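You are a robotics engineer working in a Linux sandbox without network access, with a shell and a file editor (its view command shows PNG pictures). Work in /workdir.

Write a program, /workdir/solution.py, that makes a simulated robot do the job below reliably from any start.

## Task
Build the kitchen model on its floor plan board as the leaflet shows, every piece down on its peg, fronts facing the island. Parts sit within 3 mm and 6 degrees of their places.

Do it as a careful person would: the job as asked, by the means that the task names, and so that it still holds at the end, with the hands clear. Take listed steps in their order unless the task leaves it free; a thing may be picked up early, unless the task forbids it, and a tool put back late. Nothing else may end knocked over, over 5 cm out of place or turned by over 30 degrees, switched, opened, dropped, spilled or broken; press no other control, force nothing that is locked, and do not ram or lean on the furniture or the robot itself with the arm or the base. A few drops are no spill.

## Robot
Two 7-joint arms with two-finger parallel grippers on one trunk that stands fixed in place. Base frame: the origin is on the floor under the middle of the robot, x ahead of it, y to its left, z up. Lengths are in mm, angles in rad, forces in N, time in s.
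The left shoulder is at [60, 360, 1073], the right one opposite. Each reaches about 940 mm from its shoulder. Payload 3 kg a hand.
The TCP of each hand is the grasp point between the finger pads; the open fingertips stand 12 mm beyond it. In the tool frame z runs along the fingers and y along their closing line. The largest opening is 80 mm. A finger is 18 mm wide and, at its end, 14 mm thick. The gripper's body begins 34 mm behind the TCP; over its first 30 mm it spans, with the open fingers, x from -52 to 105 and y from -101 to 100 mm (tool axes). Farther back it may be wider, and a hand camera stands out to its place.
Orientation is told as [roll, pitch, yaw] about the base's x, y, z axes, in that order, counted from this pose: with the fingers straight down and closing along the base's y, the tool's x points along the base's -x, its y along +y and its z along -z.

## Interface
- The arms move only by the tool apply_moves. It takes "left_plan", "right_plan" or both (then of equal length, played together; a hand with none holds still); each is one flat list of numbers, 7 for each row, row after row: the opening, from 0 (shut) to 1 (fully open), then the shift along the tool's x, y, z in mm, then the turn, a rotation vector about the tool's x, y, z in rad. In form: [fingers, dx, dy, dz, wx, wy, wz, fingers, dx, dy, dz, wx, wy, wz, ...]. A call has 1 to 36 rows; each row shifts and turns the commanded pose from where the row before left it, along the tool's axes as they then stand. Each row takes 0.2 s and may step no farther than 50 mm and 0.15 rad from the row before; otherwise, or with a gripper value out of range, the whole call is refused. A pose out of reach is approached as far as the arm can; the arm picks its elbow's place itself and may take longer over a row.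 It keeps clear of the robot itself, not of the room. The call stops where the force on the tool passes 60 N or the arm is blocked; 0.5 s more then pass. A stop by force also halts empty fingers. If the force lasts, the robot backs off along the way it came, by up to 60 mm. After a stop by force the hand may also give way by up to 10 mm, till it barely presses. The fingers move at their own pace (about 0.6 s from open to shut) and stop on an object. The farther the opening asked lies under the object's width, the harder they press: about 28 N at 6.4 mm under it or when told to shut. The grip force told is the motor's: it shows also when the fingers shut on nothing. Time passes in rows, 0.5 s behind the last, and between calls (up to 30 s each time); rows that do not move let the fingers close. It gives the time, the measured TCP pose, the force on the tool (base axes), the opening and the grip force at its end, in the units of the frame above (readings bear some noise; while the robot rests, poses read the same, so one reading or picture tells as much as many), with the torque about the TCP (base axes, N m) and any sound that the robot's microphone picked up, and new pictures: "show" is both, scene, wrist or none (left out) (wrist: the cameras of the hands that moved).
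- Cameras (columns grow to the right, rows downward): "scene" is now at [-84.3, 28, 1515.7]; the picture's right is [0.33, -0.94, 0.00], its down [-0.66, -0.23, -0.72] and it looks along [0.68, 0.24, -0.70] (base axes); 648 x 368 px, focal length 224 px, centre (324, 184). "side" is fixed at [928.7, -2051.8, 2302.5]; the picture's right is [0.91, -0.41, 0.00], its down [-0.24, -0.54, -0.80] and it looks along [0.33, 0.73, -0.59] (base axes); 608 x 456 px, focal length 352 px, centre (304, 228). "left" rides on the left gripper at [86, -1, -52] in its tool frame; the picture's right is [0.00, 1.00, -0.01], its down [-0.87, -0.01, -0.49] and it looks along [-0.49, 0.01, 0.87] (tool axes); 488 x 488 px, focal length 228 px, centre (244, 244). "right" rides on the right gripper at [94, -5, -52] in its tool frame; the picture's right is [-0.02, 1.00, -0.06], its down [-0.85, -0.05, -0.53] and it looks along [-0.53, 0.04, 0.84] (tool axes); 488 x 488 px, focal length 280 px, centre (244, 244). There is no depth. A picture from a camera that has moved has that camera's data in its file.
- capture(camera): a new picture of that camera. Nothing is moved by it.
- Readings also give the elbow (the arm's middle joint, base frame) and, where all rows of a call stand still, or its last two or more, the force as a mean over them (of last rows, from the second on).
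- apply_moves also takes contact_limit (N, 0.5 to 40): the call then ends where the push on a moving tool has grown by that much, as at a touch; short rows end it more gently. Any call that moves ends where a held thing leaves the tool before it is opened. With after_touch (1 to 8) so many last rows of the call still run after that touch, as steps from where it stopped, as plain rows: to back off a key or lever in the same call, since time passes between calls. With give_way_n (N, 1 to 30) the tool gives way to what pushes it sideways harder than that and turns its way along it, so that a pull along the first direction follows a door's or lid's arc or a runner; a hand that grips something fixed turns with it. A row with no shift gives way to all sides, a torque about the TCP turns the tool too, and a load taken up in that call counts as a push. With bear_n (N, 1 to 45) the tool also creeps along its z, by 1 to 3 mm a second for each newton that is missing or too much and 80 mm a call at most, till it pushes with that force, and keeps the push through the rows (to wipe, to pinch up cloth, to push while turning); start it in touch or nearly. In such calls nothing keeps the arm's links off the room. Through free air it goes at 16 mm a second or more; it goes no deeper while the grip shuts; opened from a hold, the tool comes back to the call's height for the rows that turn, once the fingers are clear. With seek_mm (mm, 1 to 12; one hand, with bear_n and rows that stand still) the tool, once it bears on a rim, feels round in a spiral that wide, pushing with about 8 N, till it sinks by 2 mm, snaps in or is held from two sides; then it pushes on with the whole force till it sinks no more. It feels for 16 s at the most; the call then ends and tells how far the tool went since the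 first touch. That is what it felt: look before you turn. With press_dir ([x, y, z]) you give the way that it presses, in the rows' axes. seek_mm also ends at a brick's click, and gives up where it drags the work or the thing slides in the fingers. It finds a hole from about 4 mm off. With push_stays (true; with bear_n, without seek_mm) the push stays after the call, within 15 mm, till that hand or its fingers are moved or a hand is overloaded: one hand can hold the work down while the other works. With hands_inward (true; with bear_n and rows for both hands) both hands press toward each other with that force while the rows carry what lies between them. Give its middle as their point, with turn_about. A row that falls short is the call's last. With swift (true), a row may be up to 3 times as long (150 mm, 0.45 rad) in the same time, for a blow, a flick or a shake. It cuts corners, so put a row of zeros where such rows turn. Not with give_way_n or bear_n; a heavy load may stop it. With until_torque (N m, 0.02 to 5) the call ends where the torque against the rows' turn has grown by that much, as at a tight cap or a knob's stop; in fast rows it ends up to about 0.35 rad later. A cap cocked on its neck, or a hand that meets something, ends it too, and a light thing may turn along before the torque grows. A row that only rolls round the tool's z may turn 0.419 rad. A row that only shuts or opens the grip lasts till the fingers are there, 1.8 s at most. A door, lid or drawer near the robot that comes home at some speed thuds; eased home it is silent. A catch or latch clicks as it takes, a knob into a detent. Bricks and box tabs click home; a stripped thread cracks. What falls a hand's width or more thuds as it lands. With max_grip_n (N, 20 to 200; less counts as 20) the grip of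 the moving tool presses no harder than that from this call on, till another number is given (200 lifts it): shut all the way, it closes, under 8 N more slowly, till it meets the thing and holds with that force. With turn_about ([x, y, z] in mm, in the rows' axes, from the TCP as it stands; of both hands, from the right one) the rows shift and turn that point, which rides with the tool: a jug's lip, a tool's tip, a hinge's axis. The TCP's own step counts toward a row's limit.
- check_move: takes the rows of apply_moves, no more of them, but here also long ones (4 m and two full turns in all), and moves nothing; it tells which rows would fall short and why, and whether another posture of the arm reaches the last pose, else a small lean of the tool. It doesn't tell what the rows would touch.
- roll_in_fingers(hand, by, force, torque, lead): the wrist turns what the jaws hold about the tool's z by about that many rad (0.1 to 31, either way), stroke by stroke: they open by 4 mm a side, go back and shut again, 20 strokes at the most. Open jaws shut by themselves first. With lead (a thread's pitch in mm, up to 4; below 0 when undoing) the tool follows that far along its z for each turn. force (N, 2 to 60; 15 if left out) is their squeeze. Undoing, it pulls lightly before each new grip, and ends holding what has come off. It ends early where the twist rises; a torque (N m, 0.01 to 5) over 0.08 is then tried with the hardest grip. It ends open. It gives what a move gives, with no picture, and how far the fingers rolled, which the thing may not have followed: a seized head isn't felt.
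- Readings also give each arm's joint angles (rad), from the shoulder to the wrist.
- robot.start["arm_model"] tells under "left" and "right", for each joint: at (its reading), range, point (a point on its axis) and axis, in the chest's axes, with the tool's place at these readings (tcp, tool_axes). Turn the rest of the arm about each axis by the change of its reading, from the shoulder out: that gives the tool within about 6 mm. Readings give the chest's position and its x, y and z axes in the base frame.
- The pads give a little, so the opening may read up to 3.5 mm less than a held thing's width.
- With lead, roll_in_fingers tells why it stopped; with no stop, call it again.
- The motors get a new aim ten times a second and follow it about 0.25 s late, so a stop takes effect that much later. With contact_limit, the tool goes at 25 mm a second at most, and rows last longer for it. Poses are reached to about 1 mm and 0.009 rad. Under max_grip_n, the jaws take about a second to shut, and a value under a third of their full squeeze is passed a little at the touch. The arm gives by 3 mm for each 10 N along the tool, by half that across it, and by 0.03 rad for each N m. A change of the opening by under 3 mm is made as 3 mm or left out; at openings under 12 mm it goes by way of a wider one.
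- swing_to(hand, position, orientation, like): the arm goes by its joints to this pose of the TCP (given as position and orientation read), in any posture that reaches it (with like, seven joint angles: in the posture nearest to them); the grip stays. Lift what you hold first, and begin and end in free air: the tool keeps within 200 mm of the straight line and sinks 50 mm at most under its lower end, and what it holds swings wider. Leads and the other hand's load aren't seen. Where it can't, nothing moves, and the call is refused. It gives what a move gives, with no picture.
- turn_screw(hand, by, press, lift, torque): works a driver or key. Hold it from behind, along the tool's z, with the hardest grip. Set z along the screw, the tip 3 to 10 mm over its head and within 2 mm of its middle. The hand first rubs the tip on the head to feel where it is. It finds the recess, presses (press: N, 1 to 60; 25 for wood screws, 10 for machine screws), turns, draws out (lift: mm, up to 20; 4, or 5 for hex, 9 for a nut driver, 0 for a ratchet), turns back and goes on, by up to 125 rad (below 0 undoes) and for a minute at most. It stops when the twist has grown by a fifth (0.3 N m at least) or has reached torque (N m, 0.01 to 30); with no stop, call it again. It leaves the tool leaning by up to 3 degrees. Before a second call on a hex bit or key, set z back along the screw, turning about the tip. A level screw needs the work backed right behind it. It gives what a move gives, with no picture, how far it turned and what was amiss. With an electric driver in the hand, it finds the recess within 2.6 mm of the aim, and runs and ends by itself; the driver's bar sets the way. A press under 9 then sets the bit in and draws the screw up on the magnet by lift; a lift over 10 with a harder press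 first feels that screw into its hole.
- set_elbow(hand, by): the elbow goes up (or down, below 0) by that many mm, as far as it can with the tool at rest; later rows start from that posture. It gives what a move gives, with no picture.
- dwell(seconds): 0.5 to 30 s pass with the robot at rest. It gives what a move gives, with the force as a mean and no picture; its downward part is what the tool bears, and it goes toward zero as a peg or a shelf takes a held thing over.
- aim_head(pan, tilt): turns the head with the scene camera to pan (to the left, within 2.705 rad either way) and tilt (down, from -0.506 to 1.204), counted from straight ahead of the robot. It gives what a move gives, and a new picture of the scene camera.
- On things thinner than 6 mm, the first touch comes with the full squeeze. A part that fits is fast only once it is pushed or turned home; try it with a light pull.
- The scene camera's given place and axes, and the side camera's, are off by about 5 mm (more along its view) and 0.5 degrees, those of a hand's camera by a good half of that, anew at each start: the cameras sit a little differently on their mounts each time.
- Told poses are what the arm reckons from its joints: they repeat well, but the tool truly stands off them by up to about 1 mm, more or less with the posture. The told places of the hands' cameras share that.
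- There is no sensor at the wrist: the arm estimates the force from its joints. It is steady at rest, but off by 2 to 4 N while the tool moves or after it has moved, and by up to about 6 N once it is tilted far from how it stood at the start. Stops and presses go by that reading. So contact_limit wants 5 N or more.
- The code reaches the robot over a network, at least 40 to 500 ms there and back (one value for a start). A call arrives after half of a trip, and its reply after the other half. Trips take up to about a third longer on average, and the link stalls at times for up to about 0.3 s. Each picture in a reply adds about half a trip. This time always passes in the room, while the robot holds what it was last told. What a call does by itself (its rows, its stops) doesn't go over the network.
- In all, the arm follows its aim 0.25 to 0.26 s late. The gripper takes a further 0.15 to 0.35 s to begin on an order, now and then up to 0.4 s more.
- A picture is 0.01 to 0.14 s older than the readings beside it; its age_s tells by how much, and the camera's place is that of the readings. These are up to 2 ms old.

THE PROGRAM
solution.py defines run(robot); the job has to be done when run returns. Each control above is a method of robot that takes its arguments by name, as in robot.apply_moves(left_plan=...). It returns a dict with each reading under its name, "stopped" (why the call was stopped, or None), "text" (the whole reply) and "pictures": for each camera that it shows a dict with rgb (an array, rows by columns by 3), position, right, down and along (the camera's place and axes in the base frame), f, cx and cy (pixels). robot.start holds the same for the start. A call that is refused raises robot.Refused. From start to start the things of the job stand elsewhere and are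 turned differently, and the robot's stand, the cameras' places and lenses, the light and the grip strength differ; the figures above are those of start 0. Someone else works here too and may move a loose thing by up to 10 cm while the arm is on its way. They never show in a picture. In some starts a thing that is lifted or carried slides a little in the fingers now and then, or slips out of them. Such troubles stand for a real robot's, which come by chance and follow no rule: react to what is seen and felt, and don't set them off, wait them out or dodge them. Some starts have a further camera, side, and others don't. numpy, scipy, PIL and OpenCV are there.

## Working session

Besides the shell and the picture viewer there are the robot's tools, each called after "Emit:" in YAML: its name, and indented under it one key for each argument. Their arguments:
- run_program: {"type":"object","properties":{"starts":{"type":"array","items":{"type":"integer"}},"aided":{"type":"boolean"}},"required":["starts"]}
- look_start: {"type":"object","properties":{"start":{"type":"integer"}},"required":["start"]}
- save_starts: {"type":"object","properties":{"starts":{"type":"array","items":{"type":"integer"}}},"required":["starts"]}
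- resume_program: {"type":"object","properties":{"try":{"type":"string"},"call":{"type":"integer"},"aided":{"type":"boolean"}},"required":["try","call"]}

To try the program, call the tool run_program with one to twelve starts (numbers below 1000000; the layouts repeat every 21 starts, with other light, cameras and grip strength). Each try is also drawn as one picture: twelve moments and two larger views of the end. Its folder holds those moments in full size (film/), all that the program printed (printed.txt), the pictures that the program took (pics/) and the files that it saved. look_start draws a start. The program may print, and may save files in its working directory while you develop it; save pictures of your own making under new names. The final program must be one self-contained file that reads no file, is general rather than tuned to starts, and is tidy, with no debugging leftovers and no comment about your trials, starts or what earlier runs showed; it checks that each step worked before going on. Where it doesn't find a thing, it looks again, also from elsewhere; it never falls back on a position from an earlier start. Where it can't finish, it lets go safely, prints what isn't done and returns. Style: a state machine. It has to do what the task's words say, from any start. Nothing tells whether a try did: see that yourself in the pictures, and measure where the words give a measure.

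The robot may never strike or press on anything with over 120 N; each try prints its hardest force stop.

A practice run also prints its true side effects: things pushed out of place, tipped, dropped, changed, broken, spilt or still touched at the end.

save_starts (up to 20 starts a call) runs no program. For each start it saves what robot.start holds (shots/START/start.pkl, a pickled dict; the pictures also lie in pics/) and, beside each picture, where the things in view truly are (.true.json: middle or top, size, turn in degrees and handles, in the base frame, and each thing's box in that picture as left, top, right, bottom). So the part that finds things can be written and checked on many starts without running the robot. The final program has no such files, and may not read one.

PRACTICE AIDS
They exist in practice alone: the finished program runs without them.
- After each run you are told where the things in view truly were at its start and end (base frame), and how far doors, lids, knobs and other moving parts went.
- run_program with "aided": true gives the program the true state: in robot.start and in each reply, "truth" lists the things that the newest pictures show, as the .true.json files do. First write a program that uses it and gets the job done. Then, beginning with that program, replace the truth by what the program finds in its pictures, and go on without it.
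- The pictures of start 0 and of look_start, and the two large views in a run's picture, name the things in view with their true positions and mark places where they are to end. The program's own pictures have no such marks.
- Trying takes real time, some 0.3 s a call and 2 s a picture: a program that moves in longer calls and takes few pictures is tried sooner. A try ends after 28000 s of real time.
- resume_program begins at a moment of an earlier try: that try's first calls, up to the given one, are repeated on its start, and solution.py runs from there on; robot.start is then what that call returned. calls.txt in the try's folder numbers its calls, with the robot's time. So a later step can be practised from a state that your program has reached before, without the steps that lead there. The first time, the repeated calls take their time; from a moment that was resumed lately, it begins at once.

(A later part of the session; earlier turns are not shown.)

```bash
cd /workdir/dev; cat src/70_job.py
```

```text
# ---------------------------------------------------------------- the job

OVERVIEWS = (   # rounds of places to look for the board from, for each arm: x, y, heading and lean
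    (((380, 330, 0, 0.15), (520, 330, -0.7, 0)), ((380, -100, 0, 0.15), (560, -120, 0.7, 0))),
    (((600, 250, 0, -0.3), (420, 300, -1.4, 0)), ((600, -100, 0, -0.3), (420, -150, 1.4, 0))))
OVERVIEW_HEIGHT = 1140.0
CALIBRATION_REACHES = (7, 6, 5, 5, 5, 4, 4, 3, 3, 2, 1.5, 1.5)
MOST_TROUBLES, MOST_MOVES, MOST_PRESSES, MOST_INSPECTIONS = 10, 80, 9, 3


class State(enum.Enum):
    OVERVIEW = enum.auto()      # find the table and the board
    CALIBRATE = enum.auto()     # measure the board and the hands' cameras
    SEARCH = enum.auto()        # look for what is missing or in doubt
    CHOOSE = enum.auto()        # plan the next move
    REACH = enum.auto()         # go above the piece and see that all is in place
    SLIDE = enum.auto()         # draw a wall that lies on its face to where it can be taken
    SCOOP = enum.auto()         # take that wall up by one side
    GRASP = enum.auto()         # take the piece and lift it
    CARRY = enum.auto()         # bring it above its seat or a free place
    SEAT = enum.auto()          # lower it on its peg
    SET_DOWN = enum.auto()      # lower it on a free place
    RELEASE = enum.auto()       # let go and see how it stands
    RECOVER = enum.auto()       # free the hand after a trouble
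    INSPECT = enum.auto()       # look the whole model over
    FINISH = enum.auto()        # take the hands away and report


class Job:
    """The state machine. Each state is the method of its name, which gives the next state."""

    def __init__(self, robot):
        self.robot = robot
        self.arms = [Arm(robot, hand) for hand in HANDS]
        self.scene = self.lookout = self.planner = None
        self.move = None
        self.held = None        # the pose of the held piece in the tool frame
        self.leads = []         # places near which something has to be looked for
        self.unproven = set()   # pieces whose fronts haven't been seen
        self.shifted = set()    # pieces that have been set down elsewhere, so that they can be seen anew
        self.troubles = collections.Counter()
        self.moves = self.second_looks = self.inspections = 0
        self.approved = False

    def run(self):
        state = State.OVERVIEW
        while state:
            log(f"== {state.name} t={max(a.reply['t'] for a in self.arms)}")  #DEV
            if max(a.reply['t'] for a in self.arms) > CAP: state = State.FINISH  #DEV
            try:
                state = getattr(self, state.name.lower())()
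            except (Trouble, self.robot.Refused) as trouble:
                state = self.after(trouble, state)

    def after(self, trouble, state):
        """The state to go on with after a trouble."""
        print(f"{state.name.lower()}: {trouble}")
        log("TROUBLE", state.name, trouble)  #DEV
        step = self.scene and self.scene.next_piece()
        self.troubles[step] += 1
        if state is State.FINISH:
            return None
        return State.RECOVER if self.planner and self.troubles[step] < MOST_TROUBLES else State.FINISH

    def overview(self):
        shots = []
        for arm in self.arms:
            raised = shifted(arm.aim, (OVERVIEW_HEIGHT - arm.aim[2, 3]) * UP)
            arm.move([raised, pose((380, arm.side * 330, OVERVIEW_HEIGHT), FINGERS_DOWN)], opening=FULL_GAP)
        for places in OVERVIEWS:
            for arm, views in zip(self.arms, places):
                for x, y, heading, lean in views:
                    view = pose((x, y, OVERVIEW_HEIGHT), rot_z(heading) @ rot([0, lean, 0]) @ FINGERS_DOWN)
                    arm.follow(arm.sweep(arm.aim, view, 45))
                    shots.append(arm.shoot())
                    record(None, shots[-1])  #DEV
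            merit, board, scale = find_board(shots)
            log("overview", merit, six(board), scale)  #DEV
            if merit > 0.3:
                self.scene = Scene(find_table(shots, board), board, scale)
                self.lookout = Lookout(self.scene, self.arms)
                return State.CALIBRATE
        raise Trouble("the floor plan board isn't to be seen")

    def calibrate(self):
        scene, shots = self.scene, []
        for _ in range(2):
            shots += [shot for arm in self.arms[::-1] for shot in self.lookout.look_at_board(arm)]
            board, scale = fit_board(shots, scene.board, scene.scale, (8, 6, 4))
            if agreement(shots, BOARD.scaled(scale), board, slack=3)[0] < 0.4:
                _, board, scale = find_board(shots)
            board, scale = fit_board(shots, board, scale, CALIBRATION_REACHES, [arm.mount for arm in self.arms])
            log("calibrated", agreement(shots, BOARD.scaled(scale), board), six(board), scale, [a.mount for a in self.arms])  #DEV
            if agreement(shots, BOARD.scaled(scale), board, slack=2)[0] > 0.55:
                scene.measure(board, scale)
                self.planner = Planner(scene, self.arms)
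                return State.SEARCH
        raise Trouble("the close pictures don't show the board")

    def search(self):
        scene, lookout = self.scene, self.lookout
        places = self.leads + [scene.middle(name) for name in lookout.doubts if name in scene.poses]
        shots = lookout.look_over(places or None)
        if not places:
            scene.leaflet = find_leaflet(shots, scene.table)
        lookout.review(places, shots)
        self.leads, lookout.doubts, fallen = [], set(), bool(places)
        for rounds_left in (3, 2, 1, 0):
            found = lookout.find(shots, fallen)
            unsure = [name for name in found if name in ORDER and not lookout.certain(name, shots)]
            missing = [name for name in ORDER if name not in scene.poses]
            log("found", found, "unsure", unsure, "missing", missing)  #DEV
            if not (rounds_left and unsure + missing):
                break
            shots += lookout.look_around(unsure, 2 + len(unsure)) if unsure else []
            shots += lookout.look_over() if missing else []
            fallen |= bool(missing) and rounds_left < 3
            for family in FAMILIES:
                for name in set(family) & set(found) if set(family) & set(unsure + missing) else ():
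                    scene.forget(name)
        self.unproven -= set(found)
        self.unproven |= {name for name in found if name in unsure or not upright(scene.poses[name])}
        compare(scene, found)  #DEV
        return State.CHOOSE

    def choose(self):
        name = self.scene.next_piece()
        if self.lookout.doubts or self.leads:
            return State.SEARCH
        if name is None:
            return State.INSPECT
        if self.moves >= MOST_MOVES:
            return State.FINISH
        self.move = None
        if name not in self.scene.poses:
            raise Trouble(f"the {name} isn't to be seen")
        self.move = self.planner.next_move(name in self.unproven and name not in self.shifted)
        if not self.move:
            self.leads.append(self.scene.middle(name))
            raise Trouble(f"no hand can get the {name} to its peg")
        self.moves += 1
        return State.REACH

    def reach(self):
        arm = self.move.arm
        self.lookout.make_way_for(arm)
        arm.opening = self.move.opening
        arm.travel(self.planner.way_in(self.move))
        self.sight()
        if self.lookout.doubts:
            return State.SEARCH
        return State.SLIDE if self.move.grip is None else State.SCOOP if self.move.turn is None else State.GRASP

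    def sight(self):
        """Looks at the piece to be taken, and corrects the move by what is seen."""
        scene, move, name = self.scene, self.move, self.move.name
        shot, before = self.lookout.shoot(move.arm), scene.poses[name]
        spread = [2, 2, 0, 0, 0, 0.05 * (turns_alike(name) < 3 or not upright(before))]
        scene.poses[name] = fit_pose([shot], scene.kit[name], before, scene.screens(name), spread, (8, 5, 3, 1.5))
        change = scene.poses[name] @ inv(before)
        move.stroke = [(change @ tool, gap) for tool, gap in move.stroke]
        self.lookout.check(shot)
        log("sight", name, six(inv(before) @ scene.poses[name]), "tool", six(inv(move.entry) @ move.arm.tool)); compare(scene, [name])  #DEV

    def go_down(self, height):
        """Brings the hand to that height above the move's entry, and sees that the piece is still there."""
        scene, move, arm, name = self.scene, self.move, self.move.arm, self.move.name
        body = arm.body(move.opening)
        depth = scene.boxes(name).top() - body.at(move.entry).bottom()
        close = arm.within_reach(shifted(move.entry, (depth + 10) * UP))
        arm.travel(Journey(close, body, scene.things() + scene.top(), move.tools), 30)
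        arm.move([shifted(move.entry, height * UP)], 5, contact_limit=8)
        self.sight()
        if name in self.lookout.doubts:
            raise Trouble(f"the {name} isn't at the fingers")
        arm.home_in(shifted(move.entry, height * UP), np.zeros(3), 1.0)

    def touch_down(self, height):
        """Lowers the fingers from that height till they bear."""
        move, arm = self.move, self.move.arm
        self.go_down(height)
        arm.follow([shifted(arm.aim, (move.entry[2, 3] - arm.tool[2, 3] - 5) * UP)], 2, rest=0, contact_limit=5)
        log("stroke touch", bool(arm.stopped), (arm.tool - move.entry)[:3, 3], arm.force); self.lookout.shoot(arm)  #DEV

    def slide(self):
        move, arm = self.move, self.move.arm
        self.touch_down(self.scene.boxes("wall").top() + 4 - arm.body(move.opening).at(move.entry).bottom())
        self.planner.setbacks.append((arm.hand, move.tool, 1.5))
        arm.wipe(shifted(arm.aim, -1.5 * UP) @ inv(move.entry) @ move.tools, 7)
        log("stroke wiped", six(inv(move.tool) @ arm.tool), arm.force, "want", apply(move.way[-1], self.scene.kit["wall"].middle), np.degrees(yaw_of(move.way[-1]))); self.lookout.shoot(arm)  #DEV
        arm.move([shifted(arm.aim, 12 * UP)], 3)
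        self.withdraw(arm)
        self.leads.append(move.tool[:3, 3])
        self.lose("wall")
        return State.SEARCH

    def scoop(self):
        move, arm = self.move, self.move.arm
        self.touch_down(4)
        way = (move.tools[1] - move.entry)[:3, 3]
        start = shifted(arm.aim, 0.4 * UP)
        arm.follow([start, shifted(start, way + 7 * unit(way))], 3, rest=0, contact_limit=7)
        log("stroke push", bool(arm.stopped), (arm.tool - move.tools[1])[:3, 3], arm.force); self.lookout.shoot(arm)  #DEV
        move.stroke = [(arm.tool @ inv(move.tools[1]) @ tool, gap) for tool, gap in move.stroke[1:]]
        self.take()
        move.target = self.planner.refuge(move, self.held)
        return State.CARRY

    def grasp(self):
        self.go_down(0)
        self.take()
        return State.CARRY

    def take(self):
        """Runs the move's stroke, shuts the fingers and lifts the piece."""
        move, arm, name = self.move, self.move.arm, self.move.name
        offset = arm.aim @ inv(move.entry)
        for gap, part in itertools.groupby(move.stroke[1:], key=lambda step: step[1]):
            arm.move([offset @ tool for tool, _ in part], 4, turn=0.05, opening=gap)
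            log("stroke", gap, True, arm.gap, arm.force); self.lookout.shoot(arm)  #DEV
        arm.move([], opening=0, rest=5)
        log("closed", arm.gap, move.width, arm.force)  #DEV
        if not -4 < arm.gap - move.width < 2:
            raise Trouble(f"the fingers haven't got the {name} squarely")
        self.held = pinched(inv(arm.tool) @ move.tool) @ inv(move.grip)
        self.second_looks = 0
        arm.move([self.planner.lift(move, self.held, arm.aim)], 8)

    def holding(self):
        return self.held is not None and self.move.arm.gap > 2.5

    def check_hold(self):
        if self.move.arm.gap < self.move.width - 6:
            self.move.width = self.move.arm.gap
            self.unproven.add(self.move.name)
            raise Trouble(f"the {self.move.name} has slipped " + ("in" if self.holding() else "out of") + " the fingers")

    def goal(self):
        return self.planner.goal(self.move, self.held)

    def carry(self):
        move = self.move
        move.arm.travel(self.planner.way_over(move, self.held, True), 30)
        self.take_aim(True)
        if move.target is not None:
            return State.SET_DOWN
        move.arm.travel(self.planner.way_over(move, self.held, False), 10, contact_limit=9)
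        return State.SEAT if self.take_aim() else State.CARRY

    def take_aim(self, high=False):
        """Looks at the held piece and at its target. Tells whether to go on: a slide is measured from higher up."""
        scene, move, arm, name = self.scene, self.move, self.move.arm, self.move.name
        self.check_hold()
        scene.poses[name] = arm.tool @ self.held
        shot = self.lookout.shoot(arm)
        slid = fit_slide(shot, scene.kit[name], self.held, scene.screens(name))
        if slid is not None: log("slid", "HL"[not high], six(slid @ inv(self.held))[[0, 2, 4]].round(1))  #DEV
        if slid is not None and high:
            self.held = slid
            scene.poses[name] = arm.tool @ slid
        elif slid is not None and self.second_looks < 2:
            self.second_looks += 1
            return False
        if move.target is None:
            self.lookout.fit_base(name, shot)
        self.lookout.check(shot, name)
        compare(scene, [name, CARRIERS.get(name, "board")])  #DEV
        if self.lookout.doubts & {"board", CARRIERS.get(name)} and move.target is None:
            raise Trouble(f"the peg of the {name} isn't where it was")
        if move.target is None and not self.planner.has_room(move, self.goal()):
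            raise Trouble(f"the {name} has slid too far in the fingers")
        return True

    def press(self, goal, limit):
        """Lowers the held piece till it bears; gives its height above the goal."""
        arm = self.move.arm
        arm.follow([shifted(arm.aim, (goal[2, 3] - arm.tool[2, 3] - 3 - limit / 3) * UP)], 2, rest=0, contact_limit=limit)
        log("press", six(inv(goal) @ arm.tool), arm.force, arm.stopped)  #DEV
        self.check_hold()
        return arm.tool[2, 3] - goal[2, 3]

    def seat(self):
        arm, name, misses = self.move.arm, self.move.name, []
        peg = peg_height(name) * self.scene.scale
        for _ in range(MOST_PRESSES):
            goal, foot = self.goal(), self.held[:3, 3]
            hover = shifted(goal, next_offset(goal[:3, 1], misses) + (peg + 3) * UP)
            arm.move([arm.correction(hover)], 4, rest=0, contact_limit=9)
            arm.home_in(hover, foot, 0.6)
            tried = apply(arm.tool, foot) - apply(goal, foot)
            height = self.press(goal, 6)
            if 1.2 < height < peg + 1.5:
                height = self.press(goal, 16)
            log("tried", name, goal[:3, :3].T @ (tried * [1, 1, 0]), height)  #DEV
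            if height < 2.8:
                return State.RELEASE
            misses.append((tried, height < peg - 1))
            arm.move([shifted(arm.aim, max(peg + 4 - height, 3) * UP)], 4)
            if height > peg + 2.5 and len(misses) > 1:
                break
            if not self.take_aim():
                return State.CARRY
        raise Trouble(f"the {name} doesn't go down on its peg")

    def set_down(self):
        move, goal = self.move, self.goal()
        move.arm.follow([shifted(goal, (move.arm.aim - goal)[2, 3] * UP), shifted(goal, 6 * UP)], 6, rest=0, contact_limit=8)
        if self.press(goal, 6) > 3 and self.press(goal, 9) > self.planner.sag(move, self.held, goal) + 3:
            self.leads.append(move.target[:3, 3])
            raise Trouble(f"something is under the {move.name}")
        return State.RELEASE

    def release(self):
        scene, move, arm, name = self.scene, self.move, self.move.arm, self.move.name
        goal = self.goal() @ self.held
        scene.poses[name] = shifted(goal, ((arm.tool @ self.held)[:3, 3] - goal[:3, 3]) * [1, 1, 0])
        self.let_go(self.planner.opening(name, arm, arm.tool, move.width))
        shot = self.lookout.shoot(arm)
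        spread = [1, 1, 0, 0, 0, 0.03 * (turns_alike(name) < 3)]
        scene.poses[name] = fit_pose([shot], scene.kit[name], scene.poses[name], scene.screens(name), spread)
        self.lookout.confirmed.pop(name, None)
        self.lookout.check(shot)
        log("released", name, six(inv(goal) @ scene.poses[name])); compare(scene, [name])  #DEV
        if move.target is None:
            scene.poses[name] = scene.poses[name] @ inv(move.turn)
            scene.seated.append(name)
            if not scene.sits(name, scene.poses[name], 2.8):
                self.lookout.doubts.add(name)
        elif name in self.unproven:
            self.shifted.add(name)
            self.lose(name)
        self.withdraw(arm)
        return State.CHOOSE

    def let_go(self, opening):
        """Opens the fingers and lifts them off the piece."""
        arm, self.held = self.move.arm, None
        arm.follow([], opening=opening)
        top = self.scene.boxes(self.move.name).top()
        arm.move([shifted(arm.aim, max(10, top + 20 - arm.body(opening).at(arm.tool).bottom()) * UP)], 10)

    def withdraw(self, arm):
        """Lifts the hand above all that stands on the table."""
        rise = self.scene.rise_to_clear(arm.body(arm.opening).at(arm.tool))
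        if rise > 0:
            arm.move([arm.within_reach(shifted(arm.aim, rise * UP))], 30, rest=0)

    def lose(self, name):
        """Forgets a piece, so that it is looked for where it was last."""
        self.leads.append(self.scene.middle(name))
        self.scene.forget(name)

    def recover(self):
        move, scene = self.move, self.scene
        if move and self.held is not None:
            scene.poses[move.name] = move.arm.tool @ self.held
            if self.holding():
                self.planner.setbacks.append((move.arm.hand, self.goal(), 5.0))
                move.arm.follow([shifted(move.arm.aim, 15 * UP)], 8)
                move.target = self.planner.refuge(move, self.held)
                return State.CARRY
            self.held = None
            self.lose(move.name)
        elif move and move.name in scene.poses:
            self.planner.setbacks.append((move.arm.hand, move.tool, 5.0))
            self.lose(move.name)
            move.arm.follow([], opening=max(move.opening, move.arm.opening))
        self.move = None
        for arm in self.arms:
            self.withdraw(arm)
        return State.SEARCH

    def inspect(self):
        scene = self.scene
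        self.inspections += 1
        shots = self.lookout.look_around(ORDER, 7)
        self.lookout.review([scene.middle(name) for name in ORDER], shots)
        self.approved = scene.next_piece() is None
        compare(scene, ORDER)  #DEV
        if self.approved or self.inspections >= MOST_INSPECTIONS:
            return State.FINISH
        self.leads += [scene.seat(name)[:3, 3] for name in ORDER if name not in scene.poses]
        return State.CHOOSE

    def finish(self):
        undone = [name for name in ORDER if not self.scene or name not in self.scene.seated]
        print("Not on their pegs: " + ", ".join(undone) if undone else
              "The model is built." if self.approved else "The model is built, but not looked over.")
        if self.holding():
            arm = self.move.arm
            drop = self.planner.load(self.move, self.held).at(arm.tool).bottom() - self.scene.floor + 3
            arm.follow([shifted(arm.aim, -drop * UP)], 3, contact_limit=6)
            self.scene.poses[self.move.name] = arm.tool @ self.held
            self.let_go(self.move.width + FINGER_PLAY)
        for arm in self.arms if self.lookout else ():
            self.withdraw(arm)
            self.lookout.park(arm)


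def pinched(offset):
    """What is left of a piece's offset in the tool frame once the pads have squared it."""
    return pose(offset[:3, 3] * [1, 0, 1], rot(rotvec(offset[:3, :3]) * [0, 1, 0]))


def next_offset(closing, misses):
    """The level offset at which the peg most likely is; it is surest along the closing line.

    Each miss is an offset, and whether the piece sank as far as the peg's chamfer there.
    """
    grid = level_grid((-5, -5), (5.1, 5.1), 0.25, 0)
    along = grid @ unit(closing * [1, 1, 0])
    odds = np.exp(-0.5 * (np.sum(grid ** 2, 2) / 2.0 ** 2 + along ** 2 / 1.8 ** 2))
    for miss, chamfer in misses:
        distance = np.linalg.norm(grid[..., :2] - miss[:2], axis=2)
        odds *= ramp(distance, 0.8, 1.9) * (1 - 0.8 * ramp(distance, 2.4, 3.2) * chamfer)
    return grid.reshape(-1, 3)[ndimage.gaussian_filter(odds, 2.5).argmax()]


def run(robot):
    robot = spy(robot)  #DEV
    Job(robot).run()
    report()  #DEV
```

```bash
cd /workdir/dev; cat src/65_plan.py
```

```text
# ---------------------------------------------------------------- planning

STOP_COST, BLOCKER_COST = 4.0, 6.0      # of setting a piece down on the way, and of moving another one aside


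@dataclasses.dataclass
class Move:
    """One pick and place or, without a grip, a push."""

    name: str
    arm: Arm
    stroke: list                # tool poses and openings, from where the fingers go down to where they shut
    width: float = 0.0
    grip: np.ndarray = None     # the tool pose in the piece's frame
    target: np.ndarray = None   # where the piece is set down, if not on its seat
    turn: np.ndarray = None     # how it is turned on its seat, if it fits in several ways

    entry = property(lambda self: self.stroke[0][0])
    opening = property(lambda self: self.stroke[0][1])
    tools = property(lambda self: [tool for tool, _ in self.stroke])
    tool = property(lambda self: self.stroke[-1][0])


class Planner:
    """Finds the next move for a piece. Its lists of grips hold the left arm's, then the right arm's."""

    def __init__(self, scene, arms):
        self.scene, self.arms = scene, arms
        self.grips = {name: Grips(name, scene.kit[name], scene.scale) for name in ORDER}
        self.setbacks = []      # hands and tool poses that didn't work out, each with a cost

    def rate(self, name, places, obstacles, among=True):
        among = np.split(np.broadcast_to(among, 2 * len(self.grips[name].poses)), 2)
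        rated = [self.grips[name].rate(arm, places, obstacles, self.scene.floor, pick)
                 for arm, pick in zip(self.arms, among)]
        return (np.hstack([costs + self.reluctance(arm, tools) for arm, (costs, tools) in zip(self.arms, rated)]),
                np.hstack([tools for _, tools in rated]))

    def reluctance(self, arm, tools):
        """What earlier setbacks add to the cost of the tool poses; too many rule them out."""
        total = sum((cost * ramp(np.linalg.norm((tools - tool) * [90, 90, 90, 1], axis=(-2, -1)), 40, 10)
                     for hand, tool, cost in self.setbacks if hand == arm.hand), np.zeros(tools.shape[:-2]))
        return np.where(total > 16, np.inf, total)

    def fixtures(self, name):
        """What will be in the way for certain when it is the piece's turn."""
        scene = self.scene
        return scene.things(name, *scene.loose()) + Boxes.union(
            scene.boxes(other, scene.seat(other)) for other in ORDER[:ORDER.index(name)] if other not in scene.seated)

    def picks(self, name, obstacles, tilting):
        """The cost of each grip where the piece is now, its tool pose and, if tilted, the fingers' share of the tilt."""
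        T, grips = self.scene.poses[name], self.grips[name]
        costs, tools = (rows[0] for rows in self.rate(name, [T], obstacles))
        shares = np.zeros(len(costs))
        for tilt in (-0.2, 0.2, -0.35, 0.35, -0.52, 0.52) if tilting else ():
            rated = [grips.rate_tilted(arm, T, tilt, obstacles, self.scene.floor) for arm in self.arms]
            tilted, ends, firsts = map(np.concatenate, zip(*rated))
            tilted += np.concatenate([self.reluctance(arm, part[1]) for arm, part in zip(self.arms, rated)])
            better = tilted < costs
            costs[better], tools[better], shares[better] = tilted[better], ends[better], firsts[better]
        return costs, tools, shares

    def hindrance(self, name, points):
        """How much the piece, left at each point, would be in the way of those that come before it."""
        scene, total = self.scene, np.zeros(len(points))
        for other in ORDER[:ORDER.index(name)]:
            if other in scene.loose():
                for T in (scene.poses[other], scene.seat(other)):
                    higher = scene.floor + scene.kit[name].size[2] > scene.boxes(other, T).top() + 20
                    total += ramp(np.linalg.norm(points[:, :2] - T[:2, 3], axis=1), 165 if higher else 80, 60)
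        return 2 * total

    def spots(self, name, count, staying):
        """Free points of the table or the board to set a piece down on, and a cost for each."""
        scene, shape = self.scene, self.scene.kit[name]
        radius = np.linalg.norm(shape.size[:2]) / 2
        half = np.array(TABLE_SIZE) / 2 - radius - 20
        points = apply(scene.table, level_grid(-half, half, 15, 0)).reshape(-1, 3)
        points[:, 2] = scene.floor_at(points)
        rim = np.abs((np.abs(apply(inv(scene.board), points)[:, :2]) - scene.kit["board"].size[:2] / 2).max(1))
        things = scene.screens(name) + scene.boxes("board")[1:] + ROOM.at(scene.table)
        room = np.minimum(things.distances(points + 4 * UP), rim + 4) - radius
        heads = things.distances(points + (shape.size[2] + 36) * UP)
        tools = np.array([pose(point + shape.size[2] * UP, FINGERS_DOWN) for point in points])
        reach = sum(ramp(arm.span(tools), SPAN[1] + 60, SPAN[1] - 10) for arm in self.arms)
        detour = sum(np.linalg.norm(points - T[:3, 3], axis=1) for T in (scene.poses[name], scene.seat(name)))
        edge = ramp((np.abs(apply(inv(scene.table), points)[:, :2]) - half).max(1), -60, 0)
        costs = ramp(room, 35, 8) + edge + detour / 500 + staying * self.hindrance(name, points)
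        order = np.where((room > 8) & (reach > 0), costs + 2 * ramp(heads, 120, 40) - reach, np.inf)
        for _ in range(count):
            i = order.argmin()
            if np.isfinite(order[i]):
                yield points[i], costs[i]
            order[np.linalg.norm(points - points[i], axis=1) < 65] = np.inf

    def places(self, name, turns, count, avoid=None):
        """For each free point and each way to rest there: the piece's poses, turned all round, and their cost."""
        scene, shape = self.scene, self.scene.kit[name]
        others = scene.screens(name) + scene.boxes("board")[1:] + (avoid or Boxes()).grown(8)
        for (point, cost), R in itertools.product(self.spots(name, count, avoid is not None), turns):
            alike = turns_alike(name) if abs(R[2, 2]) > 0.99 else 1
            turned = [shape.resting(rot_z(yaw) @ R, point) for yaw in np.arange(0, 6.2 / alike, np.pi / 6)]
            nearby = others + scene.boxes("board")[:int(point[2] < scene.floor + 1)]
            turned = [T for T in turned if shape.boxes.at(T).gap(nearby, 10) > 8]
            if turned:
                yield turned, cost + STOP_COST

    def stops(self, name, turns, count, among, avoid):
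        """Places to set a piece down at, the cost of each, and the cost of each grip there."""
        places, costs, rows = [], [], [np.zeros((0, 2 * len(self.grips[name].poses)))]
        for turned, cost in self.places(name, turns, count, avoid):
            places, costs = places + turned, costs + [cost] * len(turned)
            rows.append(self.rate(name, turned, self.scene.things(name), among)[0])
        return places, np.array(costs), np.concatenate(rows)

    def route(self, name, picks, seats, avoid):
        """The first move of the cheapest way to the seat or, with boxes to avoid, to a place clear of them."""
        costs, tools, shares = picks
        to_go, targets = np.where(avoid is None, seats, np.inf), [None] * len(seats)
        handy = cheapest(costs) | cheapest(seats)
        for turns, count, among in (([np.eye(3)], 14, handy), (standing_turns(name), 5, True)):
            if (costs + to_go).min() < (7 if among is handy else np.inf):
                break
            places, extras, table = self.stops(name, turns, count, among, avoid)
            if not places:
                continue
            later = np.minimum((table + seats).min(1), table.min(1) + 2 * STOP_COST + 2)
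            values = extras + np.where([avoid is not None and upright(T) for T in places], later, np.inf)
            for _ in range(3):
                values = np.minimum(values, (table + to_go).min(1) + extras)
                options = table + values[:, None]
                for i in np.flatnonzero(options.min(0) < to_go):
                    to_go[i], targets[i] = options[:, i].min(), places[options[:, i].argmin()]
        i = (costs + to_go).argmin()
        log("route", name, costs[i], to_go[i])  #DEV
        return self.move(name, i, tools[i], shares[i], targets[i]) if np.isfinite(costs[i] + to_go[i]) else None

    def move(self, name, i, tool, share, target):
        """The move with the grip of that number."""
        scene, grips = self.scene, self.grips[name]
        side, number = divmod(i, len(grips.poses))
        arm, width = self.arms[side], grips.widths[number]
        grip = min(grips.alike @ grips.poses[number], key=lambda grip: apart(scene.poses[name] @ grip, tool)[1])
        place = scene.seat(name) if target is None else target
        end = self.rate(name, [place], scene.things(name), np.arange(2 * len(grips.poses)) == i)[1][0, i] @ inv(grip)
        tilt = apart(scene.poses[name] @ grip, tool)[1]
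        stroke = (grips.tilting(scene.poses[name], grip, tool, width, share) if tilt > 0.1
                  else [(tool, self.opening(name, arm, tool, width))])
        log("move", name, arm.hand, "tool", tool[:3, 3], tool[:3, 2], width, stroke[0][1], "grip", grip[:3, 3], "to", end[:3, 3], target is None, tilt)  #DEV
        return Move(name, arm, stroke, width, grip, None if target is None else end, inv(place) @ end)

    def opening(self, name, arm, tool, width):
        """How far the fingers have room to open round a piece."""
        room = arm.body(width + FINGER_PLAY)[:4].at(tool).gap(self.scene.screens(name) + ROOM.at(self.scene.table))
        return min(FULL_GAP, width + FINGER_PLAY + np.clip(room - 3, 0, 10))

    def has_room(self, move, tool):
        hand = move.arm.body(move.width + FINGER_PLAY - 2).at(tool) + move.arm.wrist_boxes(tool[None])
        return hand.gap(self.scene.things(move.name)) > -0.5 and move.arm.reaches(tool, -3)

    def approach(self, name, T, load):
        """The level shift that keeps a load best off its neighbours at a place, and the rise that takes it above them."""
        others = self.scene.screens(name)
        shifts = [np.zeros(3), *lifted(circle(6, sides=8), 0) @ self.scene.board[:3, :3].T]
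        aside = max(shifts, key=lambda shift: load.at(pose(shift + 14 * UP)).gap(others, 7))
        near = self.scene.boxes(name, T).gaps(others, 25).min(0) < 22
        return aside, others[near].top() + 12 - self.scene.boxes(name, T).bottom() if near.any() else 0

    def way_in(self, move):
        """The journey of the empty hand to above the piece."""
        body = move.arm.body(move.opening)
        above = move.arm.within_reach(shifted(move.entry, max(self.scene.rise_to_clear(body.at(move.entry)), 40) * UP))
        return Journey(above, body, self.scene.things() + self.scene.top(), (*move.arm.sweep(above, move.entry), *move.tools),
                       self.scene.headroom())

    def goal(self, move, held):
        """The tool pose that has the held piece at its target."""
        return (self.scene.seat(move.name) @ move.turn if move.target is None else move.target) @ inv(held)

    def load(self, move, held):
        """The hand with the held piece, in the tool frame."""
        return move.arm.body(move.width) + self.scene.boxes(move.name, held)

    def sag(self, move, held, tool):
        """How far the held piece could slide down in the fingers at that tool pose."""
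        return sag_of(self.scene.kit[move.name], held, -tool[2, :3])

    def lift(self, move, held, tool):
        return move.arm.within_reach(shifted(tool, (self.sag(move, held, tool) + 14) * UP))

    def way_over(self, move, held, high):
        """The journey of the held piece to just above its peg, or so high that it clears all even if it slides."""
        scene, goal, load = self.scene, self.goal(move, held), self.load(move, held)
        aside, rise = self.approach(move.name, goal @ held, load.at(goal))
        height = peg_height(move.name) * scene.scale + 6
        if high:
            sag = self.sag(move, held, goal)
            height = max(rise, height) + max(sag, 12)
            load += scene.boxes(move.name, shifted(held, -sag * goal[2, :3])).grown(-3)
        hover = move.arm.within_reach(shifted(goal, aside + height * UP))
        return Journey(hover, load, scene.things(move.name) + scene.top(), (goal,))

    def feasible(self, move):
        """Rehearses a move; what the arm can't do is noted as a setback."""
        arm, joints = move.arm, move.arm.joints
        journeys = [(arm.aim, self.way_in(move))]
        if move.turn is not None:
            held = inv(move.grip)
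            journeys.append((self.lift(move, held, move.tool), self.way_over(move, held, True)))
        for start, journey in journeys:
            joints = arm.rehearse(joints, start, journey)
            if joints is None:
                log("infeasible", six(journey.beyond[-1]))  #DEV
                self.setbacks.append((arm.hand, journey.beyond[-1], 30.0))
                return False
        return True

    def refuge(self, move, held):
        """A place close by to set the held piece down at."""
        scene, name, options = self.scene, move.name, []
        now = move.arm.tool @ held
        for T, cost in self.places(name, standing_turns(name), 6):
            tools = (np.array(T)[:, None] @ self.grips[name].alike @ inv(held)).reshape(-1, 4, 4)
            for rise in (0, 5):
                costs = hand_costs(move.arm, shifted(tools, rise * UP), move.width + FINGER_PLAY, scene.things(name), scene.floor)
                costs += cost + rise + 3 * (not upright(T[0])) + self.reluctance(move.arm, tools)
                options.append((costs.min(), tools[costs.argmin()] @ held))
        cost, place = min(options, key=lambda option: option[0], default=(np.inf, now))
        if not np.isfinite(cost):
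            raise Trouble(f"there is no place to set the {name} down")
        return place

    def hand_room(self, arm, stroke):
        return Boxes.union(arm.body(gap).at(tool) + arm.wrist_boxes(tool[None]) for tool, gap in stroke)

    def scoops(self, T, obstacles):
        """The moves that scoop the wall up from that pose, each with its cost and the room that it needs."""
        scene, shape, arm, options = self.scene, self.scene.kit["wall"], self.arms[0], []
        square = T[:3, 0] @ scene.table[:3, 1]
        way, distance = np.sign(square) * unit(T[:3, 0] * [1, 1, 0]), max(scene.to_backstop(shape.boxes.at(T)), 0)
        for finger in (-1, 1) if abs(square) > np.cos(0.16) and distance < 100 else ():
            stroke, poses = scooping(shifted(T, distance * way), scene.scale, scene.floor, -np.sign(square), finger)
            run_up = [(shifted(stroke[0][0], -back * way), FULL_GAP) for back in np.linspace(distance + 10, 0, 4)[:-1]]
            cost = max(hand_costs(arm, tool[None], gap, obstacles, scene.floor - 3)[0] for tool, gap in run_up + stroke)
            room = shape.boxes.at_each(np.array([T, *poses]))
            move = Move("wall", arm, run_up[:1] + stroke, 16 * scene.scale, inv(poses[-1]) @ stroke[-1][0])
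            move.note = "scoop", finger, round(distance), round(arm.span(move.tool))  #DEV
            if room.gap(scene.pieces(*scene.loose()) + scene.boxes("board")) > 1:
                options.append((cost + distance / 60 + self.reluctance(arm, move.tool), move,
                                room + self.hand_room(arm, run_up + stroke)))
        return [option for option in options if np.isfinite(option[0])]

    def berths(self, obstacles):
        """Level poses of the wall from which it can be scooped up, with the cost and the room of that."""
        scene, shape = self.scene, self.scene.kit["wall"]
        for x, distance, head in itertools.product(range(-210, 241, 30), (20, 50, 80), (-1, 1)):
            point = apply(scene.table, (x, BACKSTOP - distance - shape.size[0] / 2, 0))
            level, resting = (shape.resting(lying(point, head * scene.table[:3, 0], slope)[:3, :3], point) for slope in (0, 0.2))
            for cost, _, room in sorted(self.scoops(resting, obstacles), key=lambda option: option[0])[:1]:
                yield level, cost, room

    def slide_ways(self, start, goal):
        """The best ways for the wall from start to goal, which get off its rest soon, and the cost of each."""
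        scene, shape = self.scene, self.scene.kit["wall"]
        ways, middle = [], pose(shape.middle)
        for aside in lifted(np.vstack([(0, 0), circle(50, sides=12), circle(100, sides=12)]), 0):
            corners = np.array([start, shifted(start, aside), goal]) @ middle
            ways.append([between(a, b, share) for a, b, count in zip(corners, corners[1:], (4, 9))
                         for share in np.linspace(0, 1, count)])
        steps = np.linalg.norm(np.gradient(np.array(ways)[..., :3, 3], axis=1), axis=2)
        ways = np.array(ways) @ inv(middle)
        swept = shape.boxes.at_each(ways.reshape(-1, 4, 4))
        rest, others = (swept.gaps(boxes, 8).min(1, initial=8).reshape(*steps.shape, -1) for boxes in (
            scene.pieces(*ORDER), scene.things("rest", *scene.loose())))
        costs = np.sum(steps * (1 + np.sum(8 - rest, 2) / 2), 1) / 200
        costs[others.min((1, 2)) < min(others[0, 0].min() - 1, 4)] = np.inf
        return [(ways[i], costs[i]) for i in np.argsort(costs)[:3] if np.isfinite(costs[i])]

    def slides(self, T, obstacles):
        """The moves that slide the wall to where it can be scooped up, each with its cost and the room that it needs."""
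        scene, shape, arm, options = self.scene, self.scene.kit["wall"], self.arms[0], []
        under = scene.middle("wall") * [1, 1, 0] + scene.floor * UP
        start, holds = shape.resting(lying(under, T[:3, 2])[:3, :3], under), np.array(list(sliding_holds(scene.scale)))
        tips = np.array([apply(start @ hold, [(0, y, 12) for y in (-38, 38)]) for hold in holds])
        on_rest = ramp(scene.pieces(*ORDER).distances(tips.reshape(-1, 3)), 60, 15).reshape(-1, 2).max(1)
        for goal, later, room in self.berths(obstacles):
            for way, cost in self.slide_ways(start, goal):
                tools = way @ holds[:, None]
                usable = arm.reaches(tools).all(1) & (np.abs(np.diff(arm.lean_and_heading(tools)[1])).max(1) < 1)
                if usable.any():
                    tools = tools[usable]
                    costs = hand_costs(arm, tools.reshape(-1, 4, 4), SLIDE_GAP, obstacles, scene.floor).reshape(len(tools), -1)
                    costs = costs.max(1) + 3 * on_rest[usable] + self.reluctance(arm, tools[:, -1])
                    move = Move("wall", arm, [(tool, SLIDE_GAP) for tool in tools[costs.argmin()]])
                    move.note = "slide", round(later, 1), round(cost, 1), costs.min().round(1); move.way = way  #DEV
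                    options.append((later + cost + costs.min(), move,
                                    room + shape.boxes.at_each(way) + self.hand_room(arm, move.stroke)))
        return [option for option in options if np.isfinite(option[0])]

    def raise_wall(self, waiting):
        """The next move towards getting the wall off its face."""
        T, fixed = self.scene.poses["wall"], self.scene.things(*self.scene.loose())
        options = [(cost, move, self.touching(room, "wall"), room)
                   for cost, move, room in self.scoops(T, fixed) or self.slides(T, fixed)]
        for _, move, names, room in sorted(options, key=lambda option: option[0] + len(option[2]))[:6]:
            log("tipping", _, move.note, names)  #DEV
            move = self.clearing([(names, room)], waiting) if names else move
            if move:
                return move
        return None

    def blockers(self, name, costs, tools):
        """For the grips that the fewest loose pieces stand in the way of: those pieces and the room the hand needs."""
        scene, grips, options = self.scene, self.grips[name], {}
        for i in np.argsort(costs)[:min(150, np.isfinite(costs).sum())]:
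            side, grip = divmod(i, len(grips.poses))
            arm = self.arms[side]
            hand = arm.body(grips.widths[grip] + FINGER_PLAY).at(tools[i]) + arm.wrist_boxes(tools[i:i + 1])
            names = self.touching(hand, name)
            options.setdefault(names, (costs[i] + BLOCKER_COST * (len(names) + ("wall" in names)), names, hand))
        return [option[1:] for option in sorted(options.values(), key=lambda option: option[0])[:4]]

    def touching(self, boxes, name):
        return tuple(other for other in self.scene.loose() if other != name and self.scene.boxes(other).gap(boxes, 6) < 4)

    def clearing(self, options, waiting):
        """A move that takes a piece out of the room that a hand needs."""
        for names, room in options if len(waiting) < 4 else ():
            for name in names if not set(names) & set(waiting) else ():
                move = self.plan(name, room, waiting)
                if move:
                    return move
        return None

    def plan(self, name, avoid=None, waiting=()):
        """The next move towards seating a piece or, with boxes to avoid, towards leaving it clear of them."""
        scene, waiting = self.scene, (*waiting, name)
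        things, fixed = scene.things(name), scene.things(name, *scene.loose())
        seats = self.rate(name, [scene.seat(name)], things if avoid is None else self.fixtures(name))[0][0]
        if avoid is None:
            room = scene.boxes(name, scene.seat(name))
            if self.touching(room, name):
                return self.clearing([(self.touching(room, name), room)], waiting)
            if not np.isfinite(seats).any():
                costs, tools = self.rate(name, [scene.seat(name)], fixed)
                return self.clearing(self.blockers(name, costs[0], tools[0]), waiting)
        if name == "wall" and face_down(scene.poses[name]):
            return self.raise_wall(waiting)
        for tilting in (False, True):
            picks = self.picks(name, things, tilting)
            move = np.isfinite(picks[0]).any() and self.route(name, picks, seats, avoid)
            move = move or self.clearing(self.blockers(name, *self.picks(name, fixed, tilting)[:2]), waiting)
            if move:
                return move
        return None

    def proposal(self, via_table):
        """Frees what the next piece would shut in, then goes on with that piece, if wanted by way of a free place."""
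        scene, name = self.scene, self.scene.next_piece()
        fixed = scene.things(*scene.loose())
        built = fixed + scene.boxes(name, scene.seat(name))
        for other in scene.loose():
            if other != name and np.linalg.norm(scene.middle(other) - scene.seat(name)[:3, 3]) < 350:
                before, after = (self.picks(other, things, False)[0].min() for things in (fixed, built))
                move = after > max(before + 1, 5) and self.plan(other, scene.boxes(other).grown(30))
                if move:
                    return move
        via_table &= upright(scene.poses[name])
        return via_table and self.plan(name, scene.boxes(name).grown(30)) or self.plan(name)

    def next_move(self, via_table=False):
        for _ in range(10):
            move = self.proposal(via_table)
            if not move or self.feasible(move):
                return move
        return None


def cheapest(costs, count=16):
    """Marks each arm's cheapest grips."""
    return np.concatenate([part <= np.sort(part)[count] for part in np.split(costs, 2)]) & np.isfinite(costs)
```

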